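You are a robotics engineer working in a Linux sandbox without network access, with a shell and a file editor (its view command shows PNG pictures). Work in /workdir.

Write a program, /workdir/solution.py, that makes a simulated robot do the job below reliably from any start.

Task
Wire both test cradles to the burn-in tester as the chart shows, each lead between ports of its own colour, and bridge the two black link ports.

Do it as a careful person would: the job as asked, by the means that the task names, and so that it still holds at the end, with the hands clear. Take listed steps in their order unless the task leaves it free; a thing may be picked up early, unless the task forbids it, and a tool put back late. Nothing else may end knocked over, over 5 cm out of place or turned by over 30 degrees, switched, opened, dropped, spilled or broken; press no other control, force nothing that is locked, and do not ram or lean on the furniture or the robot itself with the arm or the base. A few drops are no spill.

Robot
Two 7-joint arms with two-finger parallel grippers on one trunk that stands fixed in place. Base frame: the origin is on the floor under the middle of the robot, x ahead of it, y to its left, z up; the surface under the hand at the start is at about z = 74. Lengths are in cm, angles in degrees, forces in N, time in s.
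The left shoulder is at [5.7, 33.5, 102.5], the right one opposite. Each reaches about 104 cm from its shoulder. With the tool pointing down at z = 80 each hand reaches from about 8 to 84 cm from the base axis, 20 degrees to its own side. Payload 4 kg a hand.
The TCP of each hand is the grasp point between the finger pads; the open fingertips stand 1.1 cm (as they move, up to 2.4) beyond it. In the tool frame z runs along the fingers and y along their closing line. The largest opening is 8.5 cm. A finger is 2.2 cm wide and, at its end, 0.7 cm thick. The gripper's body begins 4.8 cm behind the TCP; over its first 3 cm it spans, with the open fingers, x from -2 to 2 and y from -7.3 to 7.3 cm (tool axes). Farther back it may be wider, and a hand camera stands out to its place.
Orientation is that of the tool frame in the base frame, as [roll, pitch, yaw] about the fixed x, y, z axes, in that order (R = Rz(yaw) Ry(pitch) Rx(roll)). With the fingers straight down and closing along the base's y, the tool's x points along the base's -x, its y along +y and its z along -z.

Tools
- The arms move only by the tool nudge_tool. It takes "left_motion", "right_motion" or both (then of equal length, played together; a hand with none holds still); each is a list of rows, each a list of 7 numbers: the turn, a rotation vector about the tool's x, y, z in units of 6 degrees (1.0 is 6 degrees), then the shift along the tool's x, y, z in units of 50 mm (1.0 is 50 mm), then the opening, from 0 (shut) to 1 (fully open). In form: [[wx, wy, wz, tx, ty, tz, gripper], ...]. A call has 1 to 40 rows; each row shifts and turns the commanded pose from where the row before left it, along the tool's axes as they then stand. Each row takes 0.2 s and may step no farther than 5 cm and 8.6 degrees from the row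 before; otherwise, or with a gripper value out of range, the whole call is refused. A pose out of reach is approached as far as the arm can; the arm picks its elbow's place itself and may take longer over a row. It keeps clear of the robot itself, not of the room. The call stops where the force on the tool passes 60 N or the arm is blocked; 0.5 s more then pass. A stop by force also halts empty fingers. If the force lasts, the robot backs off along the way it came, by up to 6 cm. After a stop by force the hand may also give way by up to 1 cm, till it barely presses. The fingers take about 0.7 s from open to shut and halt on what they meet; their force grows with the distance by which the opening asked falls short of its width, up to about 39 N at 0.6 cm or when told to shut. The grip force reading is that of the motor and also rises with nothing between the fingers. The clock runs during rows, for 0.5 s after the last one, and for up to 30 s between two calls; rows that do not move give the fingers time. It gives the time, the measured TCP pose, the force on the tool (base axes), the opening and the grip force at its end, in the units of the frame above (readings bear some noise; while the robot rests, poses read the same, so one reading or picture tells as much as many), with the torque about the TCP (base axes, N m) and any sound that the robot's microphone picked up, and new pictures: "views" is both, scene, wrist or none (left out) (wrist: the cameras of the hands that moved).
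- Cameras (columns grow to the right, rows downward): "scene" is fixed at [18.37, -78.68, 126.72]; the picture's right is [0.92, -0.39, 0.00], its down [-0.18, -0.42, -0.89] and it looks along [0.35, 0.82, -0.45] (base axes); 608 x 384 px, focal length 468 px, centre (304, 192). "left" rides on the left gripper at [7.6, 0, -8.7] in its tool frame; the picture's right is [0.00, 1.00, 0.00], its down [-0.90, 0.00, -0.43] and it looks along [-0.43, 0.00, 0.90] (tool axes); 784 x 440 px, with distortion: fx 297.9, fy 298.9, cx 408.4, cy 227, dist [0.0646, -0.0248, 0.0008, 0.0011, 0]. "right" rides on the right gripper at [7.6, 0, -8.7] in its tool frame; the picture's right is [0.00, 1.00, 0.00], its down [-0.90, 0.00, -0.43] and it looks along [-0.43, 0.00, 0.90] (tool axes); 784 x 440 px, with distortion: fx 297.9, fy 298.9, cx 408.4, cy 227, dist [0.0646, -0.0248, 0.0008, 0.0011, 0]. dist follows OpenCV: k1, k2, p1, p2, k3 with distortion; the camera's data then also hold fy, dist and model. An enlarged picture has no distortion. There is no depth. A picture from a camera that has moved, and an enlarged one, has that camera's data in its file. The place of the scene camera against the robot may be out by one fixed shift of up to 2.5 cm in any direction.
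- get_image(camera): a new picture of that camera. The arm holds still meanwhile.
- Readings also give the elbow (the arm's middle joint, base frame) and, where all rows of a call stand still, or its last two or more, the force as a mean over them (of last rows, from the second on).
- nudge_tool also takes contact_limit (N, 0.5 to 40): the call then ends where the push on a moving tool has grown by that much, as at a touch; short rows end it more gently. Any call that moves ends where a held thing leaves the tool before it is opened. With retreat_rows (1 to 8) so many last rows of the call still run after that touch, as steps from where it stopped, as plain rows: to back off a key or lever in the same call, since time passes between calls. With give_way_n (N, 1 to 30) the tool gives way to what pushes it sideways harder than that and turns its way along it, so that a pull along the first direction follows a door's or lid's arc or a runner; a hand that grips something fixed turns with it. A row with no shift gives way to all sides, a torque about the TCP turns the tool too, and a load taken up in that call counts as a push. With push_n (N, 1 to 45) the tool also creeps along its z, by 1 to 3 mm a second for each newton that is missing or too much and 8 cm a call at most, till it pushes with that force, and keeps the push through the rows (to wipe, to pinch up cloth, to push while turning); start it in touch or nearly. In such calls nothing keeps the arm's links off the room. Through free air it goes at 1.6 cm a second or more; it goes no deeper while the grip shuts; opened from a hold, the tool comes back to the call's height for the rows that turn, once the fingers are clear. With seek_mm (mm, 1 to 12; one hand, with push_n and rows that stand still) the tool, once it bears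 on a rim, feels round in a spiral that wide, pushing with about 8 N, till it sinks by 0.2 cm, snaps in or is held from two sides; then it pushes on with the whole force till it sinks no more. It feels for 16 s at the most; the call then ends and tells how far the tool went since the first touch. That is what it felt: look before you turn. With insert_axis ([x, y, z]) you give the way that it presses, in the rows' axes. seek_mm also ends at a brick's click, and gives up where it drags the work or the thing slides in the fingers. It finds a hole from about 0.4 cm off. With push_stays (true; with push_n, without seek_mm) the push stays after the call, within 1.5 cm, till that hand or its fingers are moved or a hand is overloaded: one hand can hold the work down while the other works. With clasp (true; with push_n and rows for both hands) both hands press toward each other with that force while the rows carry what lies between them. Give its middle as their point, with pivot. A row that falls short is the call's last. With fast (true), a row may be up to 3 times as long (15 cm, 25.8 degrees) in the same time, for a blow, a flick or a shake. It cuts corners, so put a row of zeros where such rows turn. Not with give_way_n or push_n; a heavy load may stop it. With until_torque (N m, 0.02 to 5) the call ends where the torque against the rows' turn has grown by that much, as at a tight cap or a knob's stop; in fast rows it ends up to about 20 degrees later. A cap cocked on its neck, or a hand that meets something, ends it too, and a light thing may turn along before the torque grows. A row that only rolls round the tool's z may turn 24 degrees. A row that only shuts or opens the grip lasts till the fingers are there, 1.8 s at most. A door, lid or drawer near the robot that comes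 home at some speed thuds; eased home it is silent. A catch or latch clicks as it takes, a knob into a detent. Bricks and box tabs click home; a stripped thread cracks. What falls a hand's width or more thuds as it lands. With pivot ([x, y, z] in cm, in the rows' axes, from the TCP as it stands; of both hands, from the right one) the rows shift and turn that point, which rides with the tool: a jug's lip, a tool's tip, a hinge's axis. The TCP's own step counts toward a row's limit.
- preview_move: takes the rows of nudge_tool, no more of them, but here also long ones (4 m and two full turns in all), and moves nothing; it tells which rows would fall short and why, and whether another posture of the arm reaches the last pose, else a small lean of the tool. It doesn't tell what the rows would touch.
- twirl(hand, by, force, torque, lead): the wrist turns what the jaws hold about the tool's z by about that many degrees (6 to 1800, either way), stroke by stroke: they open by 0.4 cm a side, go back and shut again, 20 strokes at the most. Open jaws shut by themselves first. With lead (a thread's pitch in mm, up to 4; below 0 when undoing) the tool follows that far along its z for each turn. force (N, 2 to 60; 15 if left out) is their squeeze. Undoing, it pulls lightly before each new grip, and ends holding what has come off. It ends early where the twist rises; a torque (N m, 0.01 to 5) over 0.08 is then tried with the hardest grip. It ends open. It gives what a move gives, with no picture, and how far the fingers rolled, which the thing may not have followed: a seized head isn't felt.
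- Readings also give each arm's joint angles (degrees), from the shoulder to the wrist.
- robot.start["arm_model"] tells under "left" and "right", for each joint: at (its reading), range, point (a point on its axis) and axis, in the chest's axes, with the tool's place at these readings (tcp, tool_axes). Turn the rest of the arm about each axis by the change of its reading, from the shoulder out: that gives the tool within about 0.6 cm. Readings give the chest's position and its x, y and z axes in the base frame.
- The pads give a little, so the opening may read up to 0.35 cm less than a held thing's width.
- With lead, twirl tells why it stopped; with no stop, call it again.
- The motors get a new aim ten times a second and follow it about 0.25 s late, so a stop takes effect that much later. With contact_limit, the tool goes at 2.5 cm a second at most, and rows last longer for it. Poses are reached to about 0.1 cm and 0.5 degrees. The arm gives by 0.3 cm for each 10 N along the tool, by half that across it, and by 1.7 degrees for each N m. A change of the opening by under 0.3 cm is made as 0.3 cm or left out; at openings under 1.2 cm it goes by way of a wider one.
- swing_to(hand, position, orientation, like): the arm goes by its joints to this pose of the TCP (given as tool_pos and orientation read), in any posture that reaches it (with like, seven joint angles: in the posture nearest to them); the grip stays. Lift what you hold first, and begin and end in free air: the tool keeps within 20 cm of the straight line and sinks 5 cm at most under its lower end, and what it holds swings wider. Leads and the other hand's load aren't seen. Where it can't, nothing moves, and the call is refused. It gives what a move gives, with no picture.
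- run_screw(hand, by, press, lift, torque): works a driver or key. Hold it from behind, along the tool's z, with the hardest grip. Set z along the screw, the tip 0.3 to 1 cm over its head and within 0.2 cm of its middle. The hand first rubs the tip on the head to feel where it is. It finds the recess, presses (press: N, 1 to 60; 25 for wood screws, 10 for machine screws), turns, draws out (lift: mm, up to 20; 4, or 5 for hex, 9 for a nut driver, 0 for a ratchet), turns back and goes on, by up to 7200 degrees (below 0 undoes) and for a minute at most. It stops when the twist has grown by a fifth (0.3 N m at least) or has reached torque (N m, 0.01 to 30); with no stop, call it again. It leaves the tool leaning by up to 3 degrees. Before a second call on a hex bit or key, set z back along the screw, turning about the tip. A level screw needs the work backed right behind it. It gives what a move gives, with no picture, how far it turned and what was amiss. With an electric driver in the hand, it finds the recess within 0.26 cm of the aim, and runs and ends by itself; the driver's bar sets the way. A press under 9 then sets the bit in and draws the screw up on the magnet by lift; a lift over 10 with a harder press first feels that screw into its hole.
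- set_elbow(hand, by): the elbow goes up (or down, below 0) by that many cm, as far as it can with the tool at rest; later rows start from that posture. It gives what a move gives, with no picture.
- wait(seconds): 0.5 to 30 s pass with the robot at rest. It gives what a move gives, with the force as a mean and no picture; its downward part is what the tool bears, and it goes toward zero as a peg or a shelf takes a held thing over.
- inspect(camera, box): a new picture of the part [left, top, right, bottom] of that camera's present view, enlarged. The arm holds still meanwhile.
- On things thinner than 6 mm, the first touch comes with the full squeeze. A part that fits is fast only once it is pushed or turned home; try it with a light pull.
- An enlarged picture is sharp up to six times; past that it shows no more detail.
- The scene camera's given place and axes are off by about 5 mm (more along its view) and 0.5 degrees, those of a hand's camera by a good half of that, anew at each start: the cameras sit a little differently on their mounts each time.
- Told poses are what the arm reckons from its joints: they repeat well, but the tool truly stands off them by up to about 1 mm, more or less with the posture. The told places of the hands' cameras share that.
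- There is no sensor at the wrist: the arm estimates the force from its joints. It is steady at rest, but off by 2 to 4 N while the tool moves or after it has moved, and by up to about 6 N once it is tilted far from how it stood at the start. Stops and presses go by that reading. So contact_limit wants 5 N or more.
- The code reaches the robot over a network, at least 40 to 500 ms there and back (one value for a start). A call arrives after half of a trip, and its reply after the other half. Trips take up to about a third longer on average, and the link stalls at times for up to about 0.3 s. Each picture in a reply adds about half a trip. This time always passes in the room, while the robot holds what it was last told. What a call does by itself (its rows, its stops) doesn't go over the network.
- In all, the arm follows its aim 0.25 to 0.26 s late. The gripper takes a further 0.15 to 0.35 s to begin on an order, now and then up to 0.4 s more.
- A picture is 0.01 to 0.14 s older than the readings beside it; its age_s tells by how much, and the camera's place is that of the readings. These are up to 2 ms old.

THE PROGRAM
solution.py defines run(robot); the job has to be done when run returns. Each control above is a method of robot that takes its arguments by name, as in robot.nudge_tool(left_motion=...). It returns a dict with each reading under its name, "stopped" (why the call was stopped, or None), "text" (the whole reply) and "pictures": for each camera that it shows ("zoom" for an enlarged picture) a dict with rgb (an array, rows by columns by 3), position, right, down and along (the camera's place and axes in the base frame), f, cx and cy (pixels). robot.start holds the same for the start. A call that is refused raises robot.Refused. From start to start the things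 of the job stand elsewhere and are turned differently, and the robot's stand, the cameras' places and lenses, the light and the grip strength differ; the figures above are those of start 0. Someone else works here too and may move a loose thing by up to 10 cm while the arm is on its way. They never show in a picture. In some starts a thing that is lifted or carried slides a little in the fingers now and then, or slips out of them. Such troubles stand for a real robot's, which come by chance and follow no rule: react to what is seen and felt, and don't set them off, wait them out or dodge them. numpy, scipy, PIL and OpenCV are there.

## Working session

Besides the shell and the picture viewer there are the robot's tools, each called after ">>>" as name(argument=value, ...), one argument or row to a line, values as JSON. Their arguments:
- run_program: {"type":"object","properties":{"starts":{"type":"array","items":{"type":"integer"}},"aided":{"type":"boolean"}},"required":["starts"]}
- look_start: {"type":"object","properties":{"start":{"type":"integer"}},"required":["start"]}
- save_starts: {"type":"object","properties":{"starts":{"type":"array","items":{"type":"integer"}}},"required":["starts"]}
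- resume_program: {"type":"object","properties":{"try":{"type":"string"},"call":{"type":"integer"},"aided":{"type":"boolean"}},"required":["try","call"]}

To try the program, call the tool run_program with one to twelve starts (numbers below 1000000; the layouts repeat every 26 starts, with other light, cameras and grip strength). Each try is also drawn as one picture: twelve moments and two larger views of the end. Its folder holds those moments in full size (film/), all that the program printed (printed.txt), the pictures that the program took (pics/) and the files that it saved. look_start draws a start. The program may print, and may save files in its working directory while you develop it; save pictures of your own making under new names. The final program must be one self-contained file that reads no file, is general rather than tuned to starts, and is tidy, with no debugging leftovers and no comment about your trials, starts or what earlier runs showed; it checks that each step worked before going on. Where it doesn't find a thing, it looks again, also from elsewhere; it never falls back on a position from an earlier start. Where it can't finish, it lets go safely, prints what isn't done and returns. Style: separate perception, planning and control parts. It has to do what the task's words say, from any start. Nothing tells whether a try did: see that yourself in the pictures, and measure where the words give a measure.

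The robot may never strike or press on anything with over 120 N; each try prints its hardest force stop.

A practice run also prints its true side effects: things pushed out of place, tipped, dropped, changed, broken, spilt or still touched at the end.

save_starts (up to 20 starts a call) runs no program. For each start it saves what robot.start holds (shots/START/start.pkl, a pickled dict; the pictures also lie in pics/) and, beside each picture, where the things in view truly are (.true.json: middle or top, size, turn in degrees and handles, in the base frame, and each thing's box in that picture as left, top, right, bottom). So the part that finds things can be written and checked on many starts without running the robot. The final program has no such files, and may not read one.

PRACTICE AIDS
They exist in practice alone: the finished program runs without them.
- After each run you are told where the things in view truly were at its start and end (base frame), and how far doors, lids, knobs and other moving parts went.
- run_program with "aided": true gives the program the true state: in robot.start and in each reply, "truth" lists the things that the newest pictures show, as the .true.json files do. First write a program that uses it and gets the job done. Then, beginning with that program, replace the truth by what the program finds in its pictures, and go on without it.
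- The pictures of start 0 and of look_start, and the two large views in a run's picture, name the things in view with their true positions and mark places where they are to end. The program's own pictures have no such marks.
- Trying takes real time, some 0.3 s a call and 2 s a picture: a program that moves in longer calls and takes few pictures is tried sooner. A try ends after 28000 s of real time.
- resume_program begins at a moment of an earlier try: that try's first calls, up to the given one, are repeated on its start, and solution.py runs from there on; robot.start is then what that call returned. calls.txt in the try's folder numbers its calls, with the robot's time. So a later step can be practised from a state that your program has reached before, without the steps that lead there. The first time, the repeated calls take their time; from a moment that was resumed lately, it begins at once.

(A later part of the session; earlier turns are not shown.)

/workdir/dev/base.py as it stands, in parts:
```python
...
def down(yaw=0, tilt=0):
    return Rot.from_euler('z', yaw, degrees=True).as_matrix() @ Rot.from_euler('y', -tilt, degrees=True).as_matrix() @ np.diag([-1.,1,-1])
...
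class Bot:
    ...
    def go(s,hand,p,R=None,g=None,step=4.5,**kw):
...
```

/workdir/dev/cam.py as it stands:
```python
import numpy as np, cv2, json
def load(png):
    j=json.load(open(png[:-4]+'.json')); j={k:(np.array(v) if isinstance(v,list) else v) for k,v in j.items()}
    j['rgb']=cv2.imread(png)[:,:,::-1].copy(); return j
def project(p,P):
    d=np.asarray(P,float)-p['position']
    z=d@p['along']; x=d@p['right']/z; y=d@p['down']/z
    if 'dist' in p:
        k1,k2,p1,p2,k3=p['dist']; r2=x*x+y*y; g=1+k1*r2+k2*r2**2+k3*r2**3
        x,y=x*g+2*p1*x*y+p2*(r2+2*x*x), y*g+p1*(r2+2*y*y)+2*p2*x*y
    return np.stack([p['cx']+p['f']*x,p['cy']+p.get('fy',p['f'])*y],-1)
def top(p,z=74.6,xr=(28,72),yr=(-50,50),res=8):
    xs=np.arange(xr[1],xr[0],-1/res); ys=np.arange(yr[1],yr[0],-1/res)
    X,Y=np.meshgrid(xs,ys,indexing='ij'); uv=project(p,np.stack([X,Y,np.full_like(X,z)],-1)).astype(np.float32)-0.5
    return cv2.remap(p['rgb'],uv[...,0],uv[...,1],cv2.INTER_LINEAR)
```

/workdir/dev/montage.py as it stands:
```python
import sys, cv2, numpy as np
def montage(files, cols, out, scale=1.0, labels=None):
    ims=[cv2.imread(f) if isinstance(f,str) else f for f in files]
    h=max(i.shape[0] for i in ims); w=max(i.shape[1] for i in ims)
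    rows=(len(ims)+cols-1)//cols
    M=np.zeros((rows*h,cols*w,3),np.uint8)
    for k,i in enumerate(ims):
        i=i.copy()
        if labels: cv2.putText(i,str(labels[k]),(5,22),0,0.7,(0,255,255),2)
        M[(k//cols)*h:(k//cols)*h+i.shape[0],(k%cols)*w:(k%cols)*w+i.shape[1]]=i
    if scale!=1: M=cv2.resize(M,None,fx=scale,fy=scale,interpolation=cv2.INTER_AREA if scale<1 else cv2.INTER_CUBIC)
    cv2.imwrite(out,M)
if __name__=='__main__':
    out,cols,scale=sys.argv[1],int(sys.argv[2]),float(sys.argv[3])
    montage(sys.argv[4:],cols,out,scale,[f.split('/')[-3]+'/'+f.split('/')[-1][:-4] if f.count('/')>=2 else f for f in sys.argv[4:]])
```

>>> run_program(
  starts=[0],
)

```text
start 0: the program ran to its end; ended at 8 s after 10 calls; force stops 0; side effects: none; picture: runs/003_start0/film.png
truly, at the start (base frame, cm): red test lead middle [44.5, 19.9, 74.4]; red test plug middle [55.9, 23.7, 74.6], turned -80.0 degrees; red test plug middle [55.4, 19.5, 74.6], turned -82.0 degrees; blue test lead middle [42.6, 7.6, 74.3]; blue test plug middle [54.4, 8.4, 74.6], turned -96.0 degrees; blue test plug middle [53.3, 4.5, 74.6], turned -96.0 degrees; green test lead middle [44.5, 34.0, 74.3]; green test plug middle [56.2, 32.5, 74.6], turned -107.0 degrees; green test plug middle [54.3, 28.9, 74.6], turned -107.0 degrees; yellow test lead middle [43.1, 14.3, 74.4]; yellow test plug middle [54.8, 16.1, 74.6], turned -89.0 degrees; yellow test plug middle [54.1, 12.1, 74.6], turned -90.0 degrees; red test lead middle [42.9, -21.0, 74.4]; red test plug middle [55.1, -23.4, 74.6], turned -108.0 degrees; red test plug middle [52.0, -26.4, 74.6], turned -106.0 degrees; blue test lead middle [47.0, -11.4, 74.4]
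truly, at the end (base frame, cm): red test lead middle [44.5, 19.9, 74.4]; red test plug middle [55.9, 23.7, 74.6], turned -80.0 degrees; red test plug middle [55.4, 19.5, 74.6], turned -82.0 degrees; blue test lead middle [42.6, 7.6, 74.3]; blue test plug middle [54.4, 8.4, 74.6], turned -96.0 degrees; blue test plug middle [53.3, 4.5, 74.6], turned -96.0 degrees; green test lead middle [44.5, 34.0, 74.3]; green test plug middle [56.2, 32.5, 74.6], turned -107.0 degrees; green test plug middle [54.3, 28.9, 74.6], turned -107.0 degrees; yellow test lead middle [43.1, 14.3, 74.4]; yellow test plug middle [54.8, 16.1, 74.6], turned -89.0 degrees; yellow test plug middle [54.1, 12.1, 74.6], turned -90.0 degrees; red test lead middle [42.9, -21.0, 74.4]; red test plug middle [55.1, -23.4, 74.6], turned -108.0 degrees; red test plug middle [52.0, -26.4, 74.6], turned -106.0 degrees; blue test lead middle [47.0, -11.4, 74.4]
go right [ 55.1 -23.4  86. ] -> [55.11, -23.35, 86.02] [180.0, -0.1, 180.0] F [0.7, 0.5, 1.3] w 2.53 0.1 t 1.8 None
clock: 1.8
left_tool_pos: [41.94, 18.93, 110.75]
left_orientation: [-179.9, 0.0, 180.0]
left_ft_force: [0.6, -0.4, -1.4]
left_wrist_torque: [0.08, 0.09, -0.02]
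left_gripper_width: 8.51
left_gripper_force: 0.0
left_joint angles: [-27.9, 23.9, -74.4, 82.7, 22.9, 90.3, 135.0]
left_elbow: [20.08, 41.6, 141.2]
right_tool_pos: [55.11, -23.35, 86.02]
right_orientation: [180.0, -0.1, 180.0]
right_ft_force: [0.7, 0.5, 1.3]
right_wrist_torque: [-0.15, 0.18, 0.05]
right_gripper_width: 2.53
right_gripper_force: 0.1
right_joint angles: [-18.5, 48.8, -53.1, 89.5, 42.1, 63.6, 135.3]
right_elbow: [35.4, -43.71, 130.59]
right joints allow a turn about the tool's z of: [360.0, -50.0]
chest position: [0.0, 0.02, 102.48]
chest axes: [[1.0, 0.0, 0.0001], [0.0, 1.0, 0.0], [-0.0001, 0.0, 1.0]]
1.8702740669250488
go right [ 55.1 -23.4  80. ] -> [55.02, -23.38, 80.01] [179.9, 0.2, 161.9] F [-0.3, 0.8, 1.1] w 2.53 0.0 t 3.0 None
go right [ 60 -20  82] -> [60.08, -20.11, 81.94] [-180.0, 29.9, -179.8] F [1.8, 2.3, 1.4] w 1.31 0.2 t 5.1 None
1.96 times; it has an f, cx and cy of its own
{'position': array([ 49.19, -20.11,  85.67]), 'right': array([-4.6e-03,  1.0e+00,  4.0e-04]), 'down': array([0.5673, 0.0023, 0.8235]), 'along': array([ 0.8235,  0.0039, -0.5673]), 'f': 585.0, 'cx': 389.3, 'cy': 111.2, 'age_s': 0.099}
go right [ 56 -10  86] -> [56.01, -9.96, 85.99] [180.0, 29.9, 179.9] F [1.8, 0.8, -1.6] w 8.51 0.0 t 7.1 None
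go right [56  0 86] -> [56.01, 0.02, 86.02] [-179.9, 29.9, 179.8] F [2.9, 2.0, 0.4] w 8.51 0.1 t 8.3 None
9.759248495101929
```

```bash
cd /workdir; ls runs/003_start0 runs/003_start0/pics runs/003_start0/film; cat runs/003_start0/calls.txt | cut -c1-300; python3 dev/montage.py view/m1.png 2 1 $(ls runs/003_start0/pics/*.png | grep -v 000_ | head -6); python3 dev/montage.py view/m2.png 2 1 $(ls runs/003_start0/pics/*.png | grep -v 000_ | tail -n +7)
```

```text
runs/003_start0:
calls.txt
film
film.png
pics
printed.txt
solution.py

runs/003_start0/film:
00_0s.png
01_0s.png
02_2s.png
03_2s.png
04_2s.png
05_2s.png
06_5s.png
07_5s.png
08_5s.png
09_5s.png
10_8s.png
11_8s.png

runs/003_start0/pics:
000_left.json
000_left.png
000_right.json
000_right.png
000_scene.json
000_scene.png
001_right.json
001_right.png
001_scene.json
001_scene.png
002_right.json
002_right.png
003_zoom.json
003_zoom.png
004_zoom.json
004_zoom.png
005_zoom.json
005_zoom.png
006_right.json
006_right.png
006_scene.json
006_scene.png
007_zoom.json
007_zoom.png
008_zoom.json
008_zoom.png
009_right.json
009_right.png
010_right.json
010_right.png
1 1.8 s nudge_tool
2 3.0 s nudge_tool
3 3.1 s inspect
4 3.2 s inspect
5 3.3 s inspect
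6 5.1 s nudge_tool
7 5.2 s inspect
8 5.4 s inspect
9 7.1 s nudge_tool
10 8.3 s nudge_tool
```

View /workdir/view/m1.png

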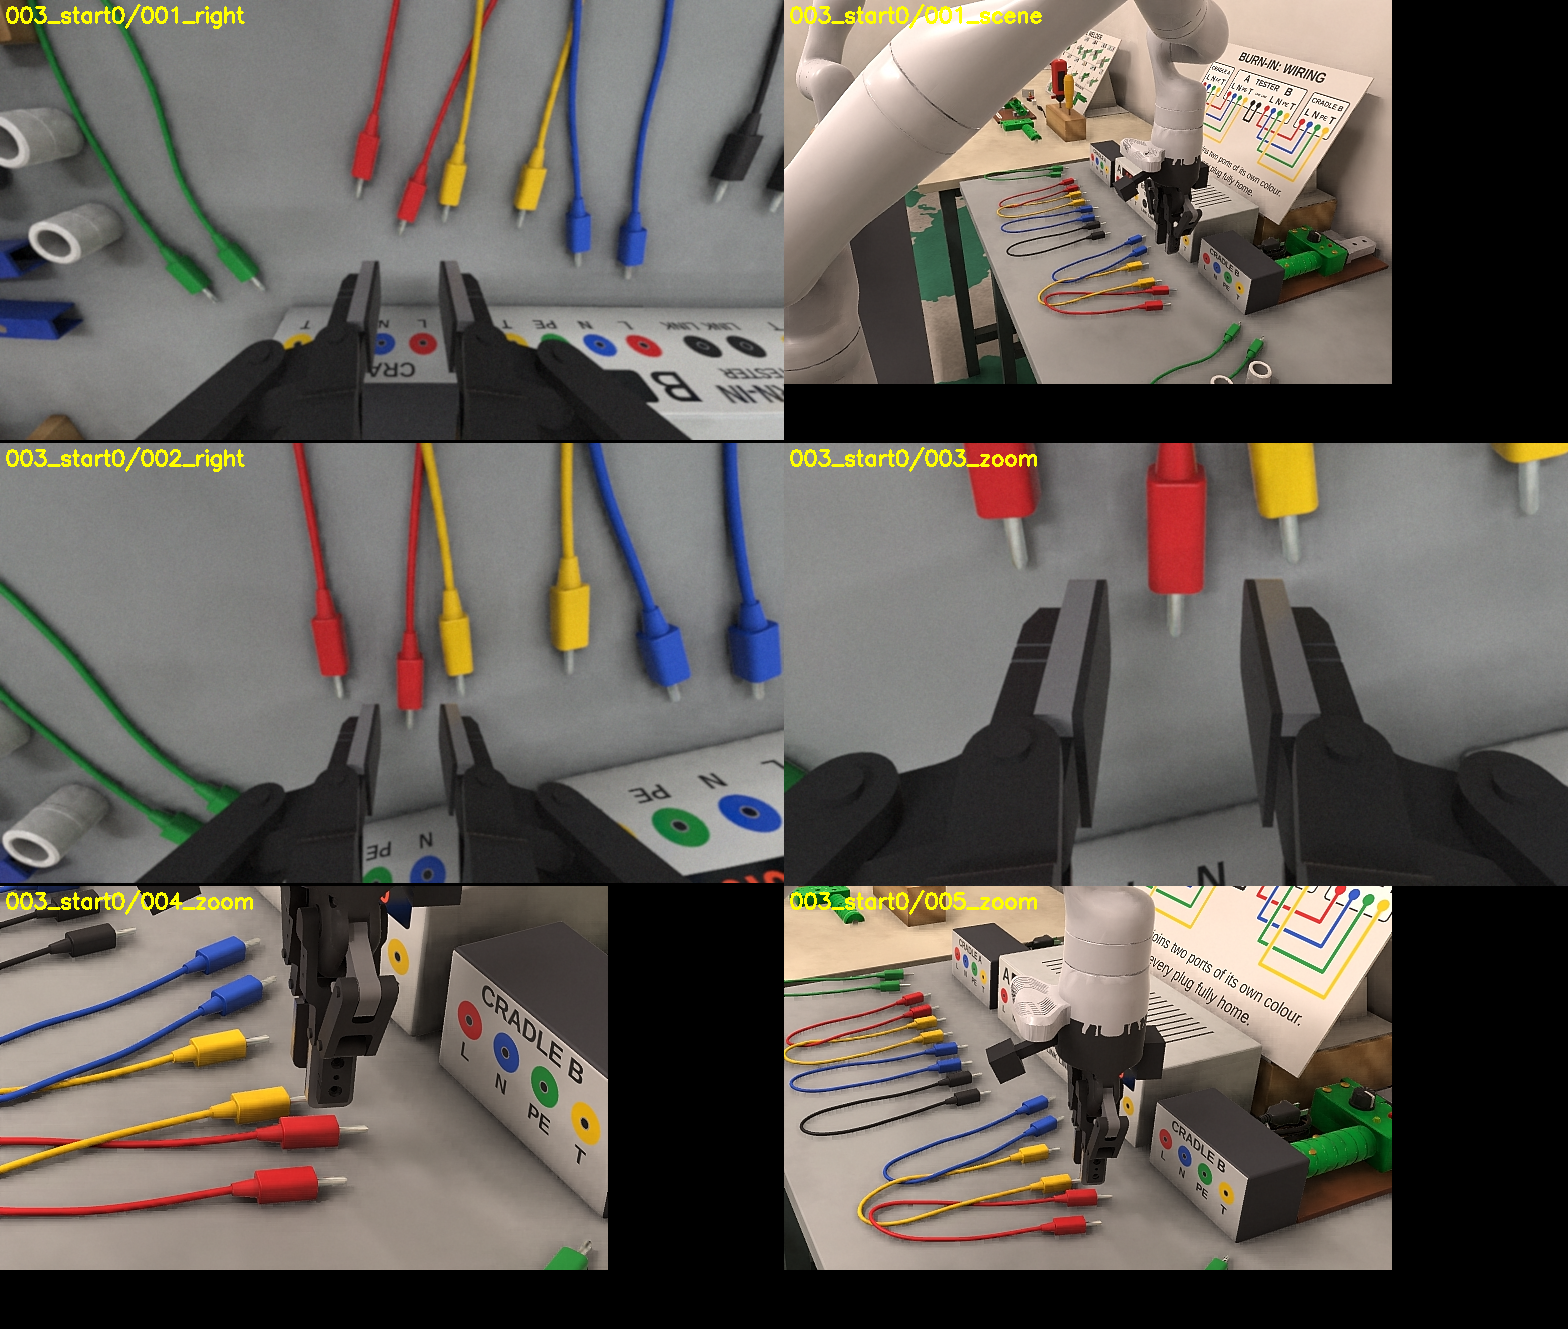

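View /workdir/view/m2.png

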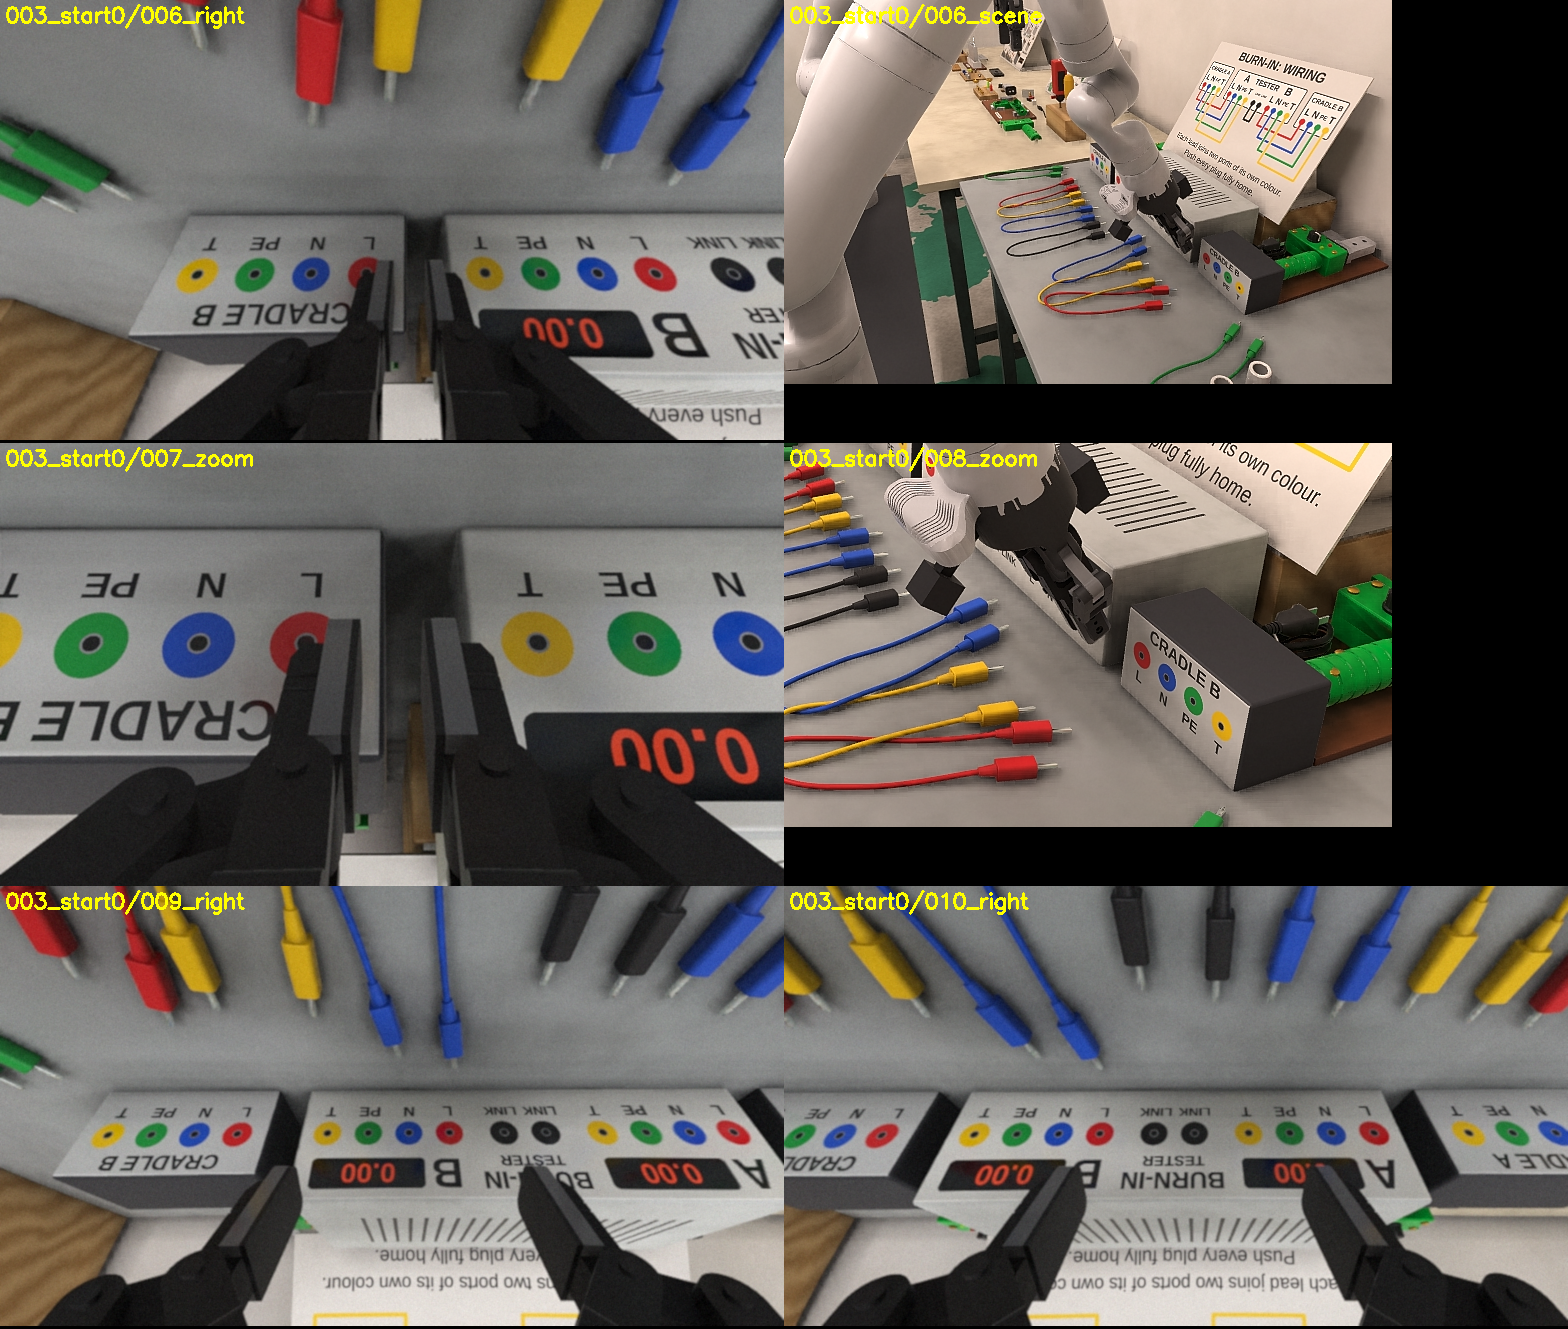

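View /workdir/runs/003_start0/film.png

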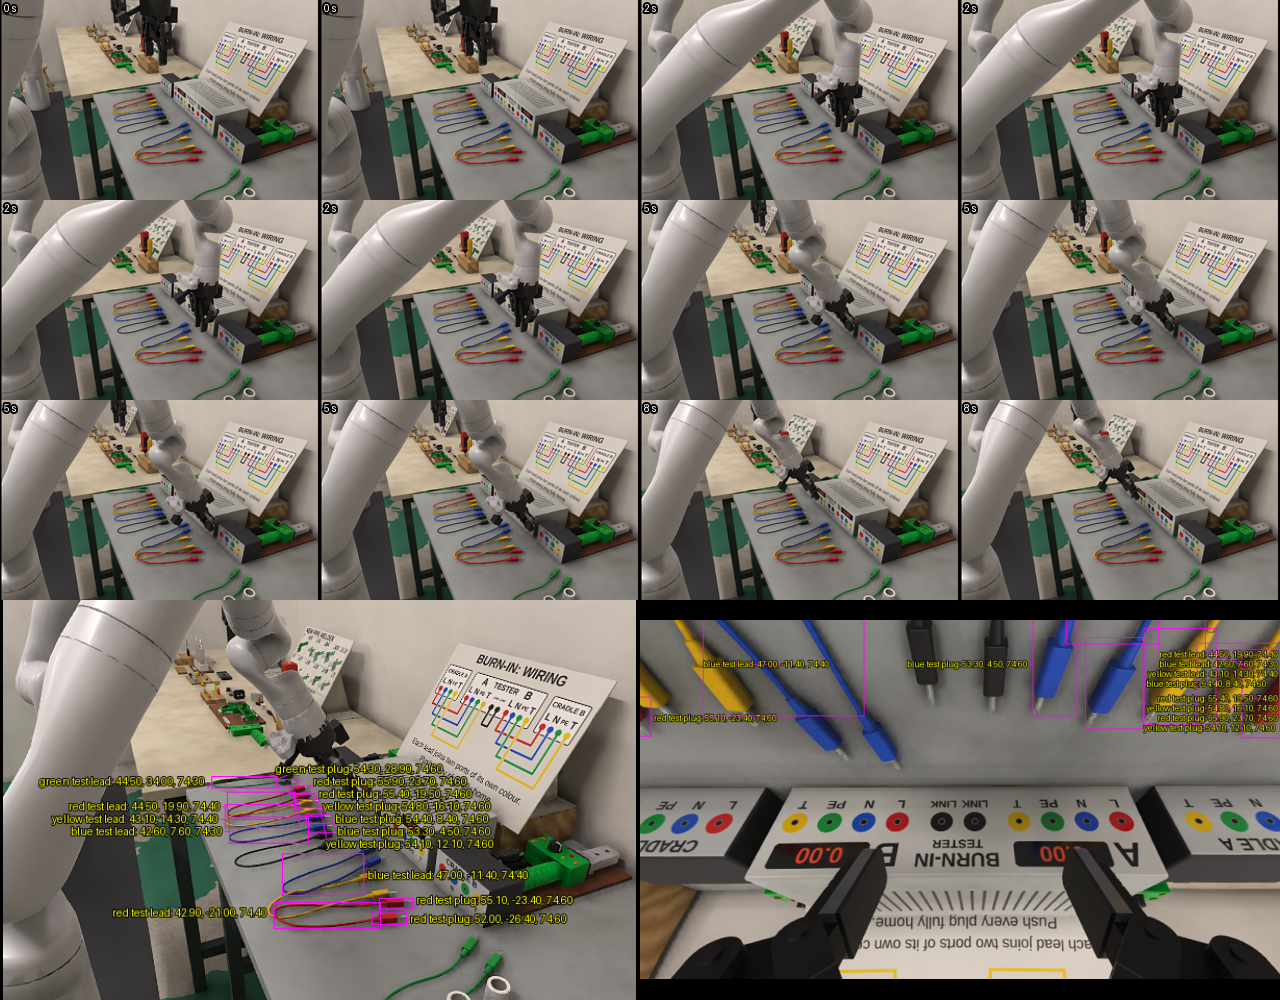

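```bash
cd /workdir; cat >> dev/cam.py <<'E'
def rays(p,uv):
    uv=np.atleast_2d(np.asarray(uv,float))
    x=(uv[:,0]-p['cx'])/p['f']; y=(uv[:,1]-p['cy'])/p.get('fy',p['f'])
    if 'dist' in p:
        k1,k2,p1,p2,k3=p['dist']; x0,y0=x.copy(),y.copy()
        for _ in range(12):
            r2=x*x+y*y; g=1+k1*r2+k2*r2**2+k3*r2**3
            x,y=(x0-2*p1*x*y-p2*(r2+2*x*x))/g,(y0-p1*(r2+2*y*y)-2*p2*x*y)/g
    d=p['along']+x[:,None]*p['right']+y[:,None]*p['down']
    return d/np.linalg.norm(d,axis=1,keepdims=True)
def tri(obs):
    A=np.zeros((3,3)); b=np.zeros(3)
    for p,uv in obs:
        d=rays(p,uv)[0]; M=np.eye(3)-np.outer(d,d); A+=M; b+=M@p['position']
    return np.linalg.solve(A,b)
def hit(p,uv,n,c):
    d=rays(p,uv); n=np.asarray(n,float); t=(c-p['position']@n)/(d@n); return p['position']+t[:,None]*d
E
python3 - <<'E'
import sys; sys.path.insert(0,'dev')
from cam import *
P={k:load(f'runs/003_start0/pics/{k:03d}_right.png') for k in (1,2,6,9,10)}
for name,a,b in [('TB',(328,1133-886),(975-784,1134-886)),('LB',(449,1133-886),(1100-784,1134-886)),('LA',(733,1132-886),(1375-784,1133-886))]:
    print(name,tri([(P[9],a),(P[10],b)]))
X=tri([(P[9],(328,247)),(P[10],(191,248))])[0]
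for u in (107,150,194,237,328,368,409,449,504,545,602,646,689,733): print(hit(P[9],(u,247.5),[1,0,0],X).round(2))
print('bottom',hit(P[9],(500,1092-886),[1,0,0],X),'top',hit(P[9],(440,1198-886),[1,0,0],X),'cradle top',hit(P[9],(150,1176-886),[1,0,0],X))
z=load('runs/003_start0/pics/003_zoom.png')
for n,uv,h in [('front L',(1148-784,592-443),75.3),('front R',(1203-784,592-443),75.3),('rear L',(1147-784,486-443),75.3),('rear R',(1206-784,486-443),75.3),('tip',(1175-784,636-443),74.75)]: print(n,hit(z,uv,[0,0,1],h).round(2))
E
python3 - <<'E'
import cv2
a=cv2.imread('/workdir/runs/003_start0/pics/003_zoom.png'); cv2.imwrite('/workdir/view/m1.png',cv2.resize(((a/255.)**0.6*255).astype('uint8'),None,fx=2,fy=2,interpolation=cv2.INTER_CUBIC))
E
```

```text
TB [ 64.26859241 -15.935703    78.35259759]
LB [64.3282791  -6.91844282 78.34806519]
LA [64.3261118  13.37089887 78.21890512]
[[ 64.27 -31.74  78.29]]
[[ 64.27 -28.72  78.31]]
[[ 64.27 -25.62  78.33]]
[[ 64.27 -22.56  78.35]]
[[ 64.27 -15.93  78.38]]
[[ 64.27 -12.96  78.39]]
[[64.27 -9.91 78.4 ]]
[[64.27 -6.93 78.4 ]]
[[64.27 -2.88 78.4 ]]
[[64.27  0.1  78.39]]
[[64.27  4.15 78.37]]
[[64.27  7.22 78.36]]
[[64.27 10.2  78.35]]
[[64.27 13.25 78.34]]
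bottom [[64.26859241 -2.48849542 74.48922213]] top [[64.26859241 -7.90274556 83.23461678]] cradle top [[ 64.26859241 -27.13915677  81.57304638]]
front L [[ 55.93 -24.24  75.3 ]]
front R [[ 56.33 -23.02  75.3 ]]
rear L [[ 53.34 -23.38  75.3 ]]
rear R [[ 53.74 -22.16  75.3 ]]
tip [[ 57.73 -24.16  74.75]]
```

View /workdir/view/m1.png

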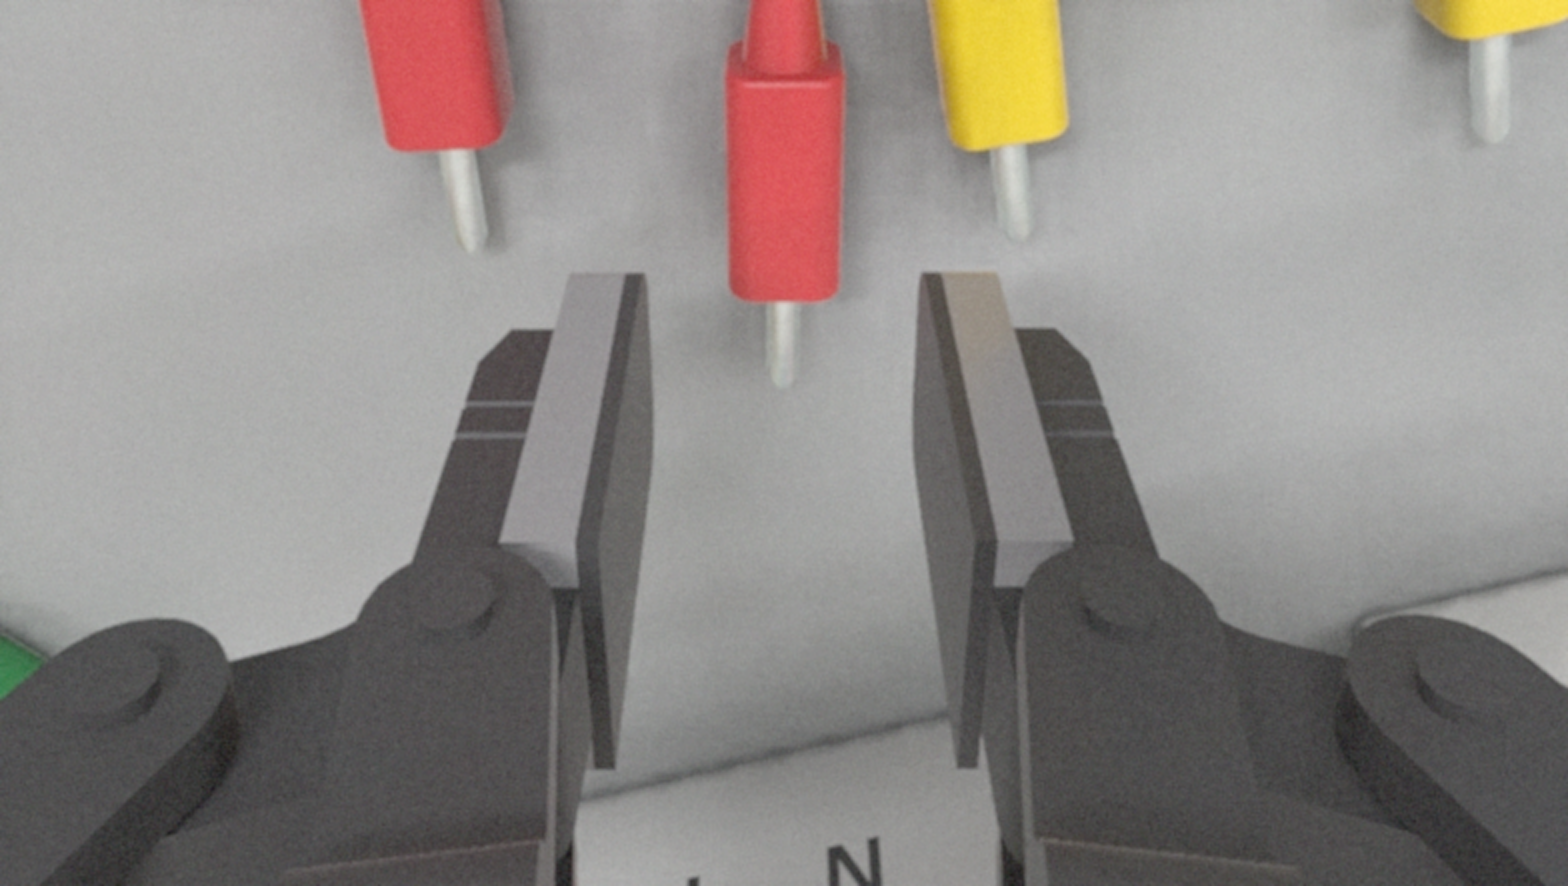

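```bash
cd /workdir; cat dev/base.py > solution.py; cat >> solution.py <<'E'
def run(robot):
    b=Bot(robot)
    H='right'
    # table probe
    b.go(H,[59,-28,79],down(),g=0.3)
    r=b.go(H,[59,-28,75.5],down(),step=0.3,contact_limit=5); print(r['text'].split('\n')[0])
    b.go(H,[59,-28,80],down())
    a=np.radians(-18); ax=np.array([np.cos(a),np.sin(a),0])
    c=np.array([55.1,-23.4,0])-0.65*ax
    b.go(H,c+[0,0,80],down(-18),g=0.27)
    b.go(H,c+[0,0,76.75],down(-18),step=1.5,views='wrist')
    b.go(H,c+[0,0,76.75],down(-18),g=0)
    robot.inspect(camera='right',box=[330,220,490,380])
    b.go(H,c+[0,0,80.3],down(-18),step=1.5)
    b.go(H,[59.5,-22.55,80.3],down(0),step=1.5,views='both')
    robot.inspect(camera='right',box=[330,220,490,380])
    robot.inspect(camera='scene',box=[340,220,460,320])
    b.go(H,[60.5,-22.55,80.3],down(0),step=1.5)
    robot.inspect(camera='right',box=[330,220,490,380])
    for k in range(14):
        r=robot.nudge_tool(right_motion=[[0,0,0,-0.04,0,0,0],[0,0,0,0,0,0,0],[0,0,0,0,0,0,0]])
        print(k,r['right_tool_pos'],r['right_orientation'],r['right_ft_force'],r['right_wrist_torque'],r['right_gripper_width'],r['stopped'],[l for l in r['text'].split('\n') if not l.startswith(('left','right','chest','clock'))])
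        if k in(2,5,8,13): robot.inspect(camera='right',box=[330,220,490,380])
        if abs(r['right_ft_force'][0])>35: break
    robot.inspect(camera='scene',box=[340,220,460,320])
E
cat > dev/show.sh <<'E'
#!/bin/bash
# show.sh run cols scale from to
cd /workdir
d=$(ls -d runs/$1* | tail -1)
python3 dev/montage.py view/m1.png $2 $3 $(ls $d/pics/*.png | awk -F/ -v a=$4 -v b=$5 '{split($NF,x,"_"); if (x[1]+0>=a && x[1]+0<=b) print}')
E
chmod +x dev/show.sh
```

```text
(no output)
```

>>> run_program(
  starts=[0],
)

```text
start 0: the program ran to its end; ended at 30 s after 32 calls; force stops 0; side effects: bi plug reda is still touched; picture: runs/004_start0/film.png
truly, at the start (base frame, cm): red test lead middle [44.5, 19.9, 74.4]; red test plug middle [55.9, 23.7, 74.6], turned -80.0 degrees; red test plug middle [55.4, 19.5, 74.6], turned -82.0 degrees; blue test lead middle [42.6, 7.6, 74.3]; blue test plug middle [54.4, 8.4, 74.6], turned -96.0 degrees; blue test plug middle [53.3, 4.5, 74.6], turned -96.0 degrees; green test lead middle [44.5, 34.0, 74.3]; green test plug middle [56.2, 32.5, 74.6], turned -107.0 degrees; green test plug middle [54.3, 28.9, 74.6], turned -107.0 degrees; yellow test lead middle [43.1, 14.3, 74.4]; yellow test plug middle [54.8, 16.1, 74.6], turned -89.0 degrees; yellow test plug middle [54.1, 12.1, 74.6], turned -90.0 degrees; red test lead middle [42.9, -21.0, 74.4]; red test plug middle [55.1, -23.4, 74.6], turned -108.0 degrees; red test plug middle [52.0, -26.4, 74.6], turned -106.0 degrees; blue test lead middle [47.0, -11.4, 74.4]
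truly, at the end (base frame, cm): red test lead middle [44.5, 19.9, 74.4]; red test plug middle [55.9, 23.7, 74.6], turned -80.0 degrees; red test plug middle [55.4, 19.5, 74.6], turned -82.0 degrees; blue test lead middle [42.6, 7.6, 74.3]; blue test plug middle [54.4, 8.4, 74.6], turned -96.0 degrees; blue test plug middle [53.3, 4.5, 74.6], turned -96.0 degrees; green test lead middle [44.5, 34.0, 74.3]; green test plug middle [56.2, 32.5, 74.6], turned -107.0 degrees; green test plug middle [54.3, 28.9, 74.6], turned -107.0 degrees; yellow test lead middle [43.1, 14.3, 74.4]; yellow test plug middle [54.8, 16.1, 74.6], turned -89.0 degrees; yellow test plug middle [54.1, 12.1, 74.6], turned -90.0 degrees; red test lead middle [49.4, -22.8, 75.1]; red test plug middle [62.7, -22.5, 78.1], turned -90.0 degrees; red test plug middle [56.8, -29.8, 74.6], turned -110.0 degrees; blue test lead middle [47.0, -11.4, 74.3]
right [ 59.  -28.   75.5] -> [58.98, -27.94, 76.3] [-179.8, -0.1, -180.0] F [0.0, -0.3, 1.7] w 2.53 0.0 t 5.1 stopped in row 12 (right hand): the force on the tool changed by as much as was asked; the commanded pose now lies on the row's line, as far along as the tool got
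clock: 5.1
go right [ 59 -28  80] -> [58.95, -28.02, 80.02] [179.8, 0.4, -180.0] F [0.1, 0.9, 1.4] w 2.53 0.2 t 6.1 None
go right [ 54.48 -23.2   80.  ] -> [54.51, -23.24, 80.04] [-179.7, -0.2, 161.9] F [0.5, 1.4, 0.6] w 2.2 0.1 t 7.2 None
go right [ 54.48 -23.2   76.75] -> [54.48, -23.21, 76.99] [179.7, 0.1, 162.1] F [-0.7, 0.3, 8.1] w 2.2 0.1 t 8.4 None
go right [ 54.48 -23.2   76.75] -> [54.59, -23.14, 76.98] [179.9, 0.2, 162.2] F [0.2, 0.6, 10.6] w 1.27 39.0 t 9.7 None
go right [ 54.48 -23.2   80.3 ] -> [54.43, -23.23, 79.81] [-179.9, -0.3, 161.6] F [1.8, 1.8, -1.2] w 1.27 38.4 t 11.0 None
go right [ 59.5  -22.55  80.3 ] -> [59.44, -22.55, 80.3] [-179.8, 0.0, -179.9] F [-0.7, 2.6, -0.2] w 1.27 38.6 t 12.4 None
go right [ 60.5  -22.55  80.3 ] -> [60.54, -22.51, 80.26] [-179.8, 0.0, 180.0] F [0.9, -0.5, 2.4] w 1.27 38.7 t 13.4 None
0 [60.75, -22.52, 80.28] [-179.8, 0.1, 180.0] [0.0, -0.2, 1.4] [-0.15, 0.01, 0.05] 1.27 None []
1 [60.91, -22.57, 80.3] [-179.8, 0.1, 180.0] [-0.2, 1.5, -0.2] [-0.41, -0.06, 0.16] 1.27 None []
2 [61.12, -22.56, 80.3] [-179.8, 0.1, 180.0] [-0.2, -0.8, 1.0] [-0.03, -0.05, 0.12] 1.27 None []
3 [61.3, -22.47, 80.36] [-179.8, 0.0, 180.0] [-0.9, 0.2, 2.4] [-0.27, 0.26, 0.12] 1.27 None []
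4 [61.3, -22.48, 80.36] [-179.8, -0.1, -179.9] [-3.7, 0.7, 4.0] [-0.26, 0.25, 0.14] 1.27 None []
5 [61.32, -22.48, 80.38] [-179.8, -0.4, -179.9] [-7.9, -0.2, 5.3] [-0.24, 0.34, 0.07] 1.27 None []
6 [61.34, -22.47, 80.4] [-179.7, -0.6, -179.8] [-10.9, -0.9, 6.1] [-0.21, 0.57, 0.08] 1.27 None []
7 [61.35, -22.47, 80.42] [-179.6, -1.0, -179.8] [-14.9, -1.5, 7.7] [-0.2, 0.64, 0.07] 1.27 None []
8 [61.36, -22.47, 80.42] [-179.6, -1.1, -179.8] [-16.8, -1.1, 8.0] [-0.22, 0.66, 0.07] 1.27 None []
9 [61.37, -22.47, 80.44] [-179.5, -1.4, -179.8] [-21.7, -2.0, 9.5] [-0.19, 0.66, 0.08] 1.27 None []
10 [61.44, -22.48, 80.3] [-179.5, -1.6, -179.8] [-26.7, -2.3, 10.2] [-0.25, 0.34, 0.13] 1.27 None []
11 [62.37, -22.43, 80.28] [-179.7, -1.1, -179.8] [-11.5, 0.1, 5.0] [-0.28, 0.51, 0.14] 1.27 None []
12 [62.38, -22.44, 80.28] [-179.7, -1.2, -179.8] [-16.1, 0.4, 6.1] [-0.27, 0.46, 0.14] 1.27 None []
13 [62.39, -22.44, 80.29] [-179.6, -1.4, -179.7] [-18.4, -0.2, 7.0] [-0.29, 0.49, 0.14] 1.27 None []
```

```bash
cd /workdir; dev/show.sh 004 3 0.85 1 99
```

```text
(no output)
```

View /workdir/view/m1.png

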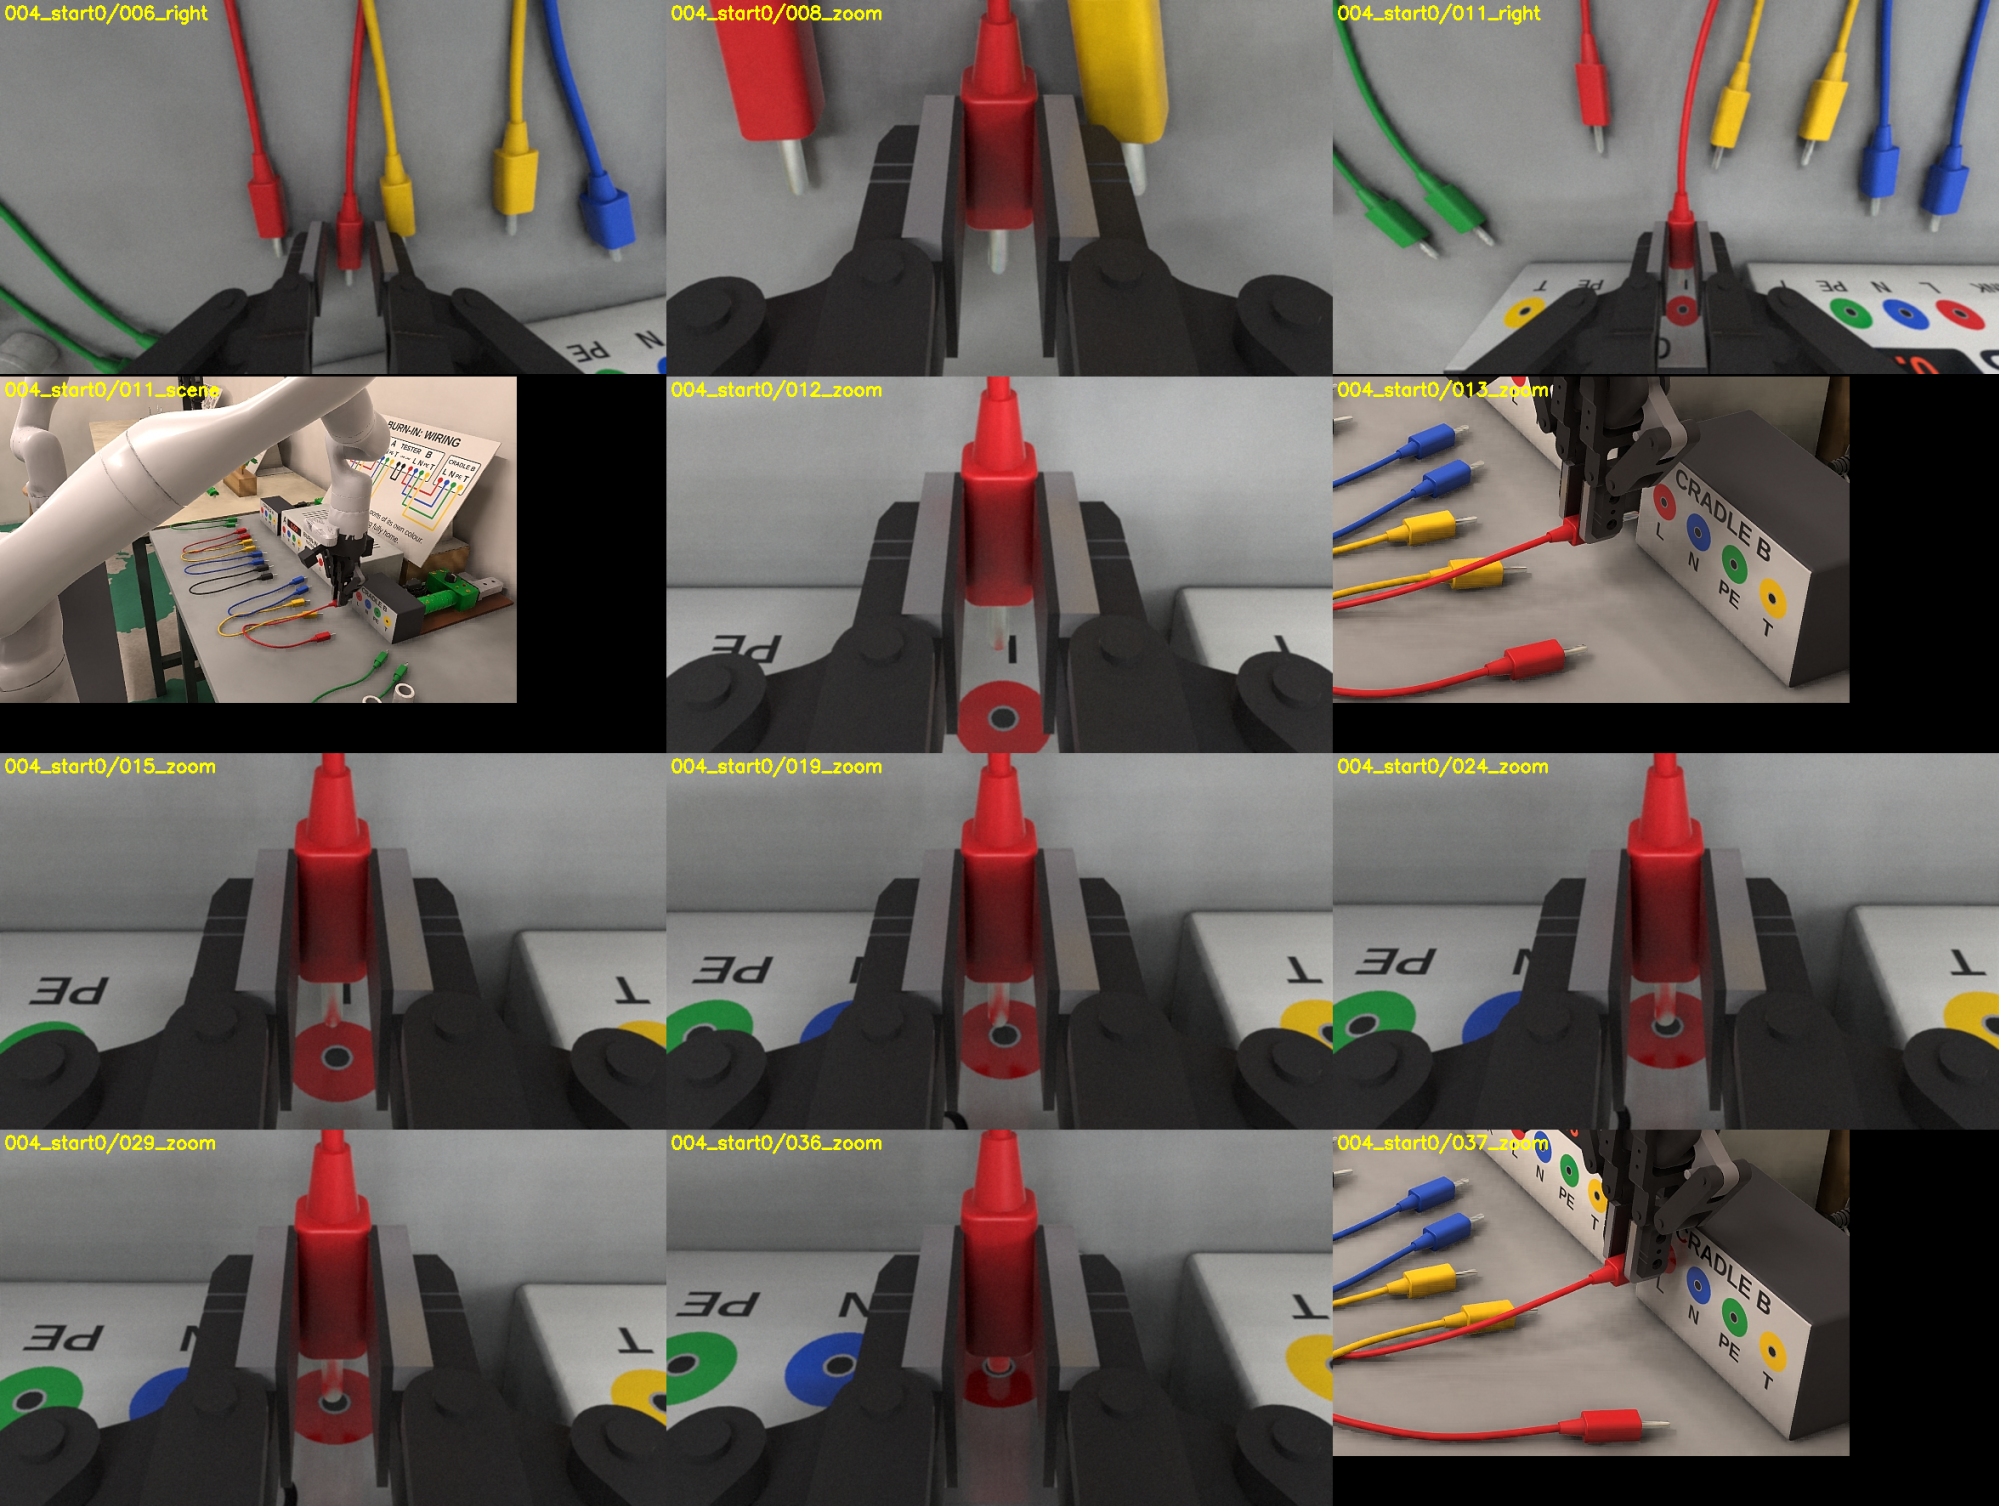

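```bash
cd /workdir; cat > dev/base.py <<'E'
import numpy as np, cv2, time
from scipy.spatial.transform import Rotation as Rot

def rot_of(r, hand):
    return Rot.from_euler('xyz', r[hand+'_orientation'], degrees=True).as_matrix()
def pos_of(r, hand):
    return np.array(r[hand+'_tool_pos'], float)
def down(yaw=0, tilt=0):
    return Rot.from_euler('z', yaw, degrees=True).as_matrix() @ Rot.from_euler('y', -tilt, degrees=True).as_matrix() @ np.diag([-1.,1,-1])
def rows_to(p0,R0,p1,R1,g,step=4.5,turn=8.0):
    rv=Rot.from_matrix(R0.T@R1).as_rotvec(degrees=True)
    n=int(max(1,np.ceil(np.linalg.norm(p1-p0)/step),np.ceil(np.linalg.norm(rv)/turn)))
    rows=[]; R=R0; dR=Rot.from_rotvec(rv/n,degrees=True).as_matrix()
    for i in range(n):
        rows.append([*(rv/n/6).tolist(),*(R.T@(p1-p0)/n/5).tolist(),float(g)]); R=R@dR
    return rows
class Bot:
    def __init__(s,robot):
        s.robot=robot; s.r=robot.start; s.g={h:min(1,robot.start[h+'_gripper_width']/8.5) for h in('left','right')}
        s.p={h:pos_of(s.r,h) for h in s.g}; s.R={h:rot_of(s.r,h) for h in s.g}
    def go(s,hand,p=None,R=None,g=None,step=4.5,still=0,**kw):
        if g is not None: s.g[hand]=g
        R=s.R[hand] if R is None else R; p=s.p[hand] if p is None else np.array(p,float)
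        rows=rows_to(s.p[hand],s.R[hand],p,R,s.g[hand],step)+[[0,0,0,0,0,0,s.g[hand]]]*still
        s.r=r=s.robot.nudge_tool(**{hand+'_motion':rows},**kw)
        s.p[hand],s.R[hand]=(pos_of(r,hand),rot_of(r,hand)) if r['stopped'] else (p,R)
        print('go',hand,np.round(p,2),'->',r[hand+'_tool_pos'],r[hand+'_orientation'],'F',r[hand+'_ft_force'],r[hand+'_wrist_torque'],'w',r[hand+'_gripper_width'],r[hand+'_gripper_force'],'t',r['clock'],[l for l in r['text'].split('\n') if not l.startswith(('left','right','chest','clock'))])
        return r
    def by(s,hand,d,**kw): return s.go(hand,s.p[hand]+np.array(d,float),**kw)
E
cat dev/base.py > solution.py; cat >> solution.py <<'E'
def pick(b,H,x,y,yaw,z=76.8):
    a=np.radians(yaw); ax=np.array([np.cos(a),np.sin(a),0])
    c=np.array([x,y,0])-0.65*ax
    b.go(H,c+[0,0,82],down(yaw),g=0.24,views='wrist')
    b.go(H,c+[0,0,z],down(yaw),step=1.5)
    b.go(H,g=0)
    b.go(H,c+[0,0,80.3],down(yaw),step=1.5)
def run(robot):
    b=Bot(robot)
    H='right'
    pick(b,H,52.0,-26.4,-16)
    b.go(H,[59.5,-22.5,80.4],down(0),step=1.5)
    b.go(H,[60.9,-22.5,80.4],down(0),step=1.5)
    robot.inspect(camera='right',box=[330,220,490,380])
    for k in range(26):
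        r=b.by(H,[0.2 if k<6 else 0.1,0,0],still=2)
        if abs(r['right_ft_force'][0])>35: break
    robot.inspect(camera='right',box=[330,220,490,380])
    robot.inspect(camera='scene',box=[340,220,460,320])
    for k in range(22):
        r=b.by(H,[-0.1,0,0],still=2)
    for k in range(22):
        r=b.by(H,[0.1,0,0],still=2)
    b.by(H,[-0.5,0,0])
    b.go(H,g=0.24)
    b.by(H,[0,0,6],step=1.5,views='both')
    b.go(H,[52,-20,95],g=1,views='both')
E
```

```text
(no output)
```

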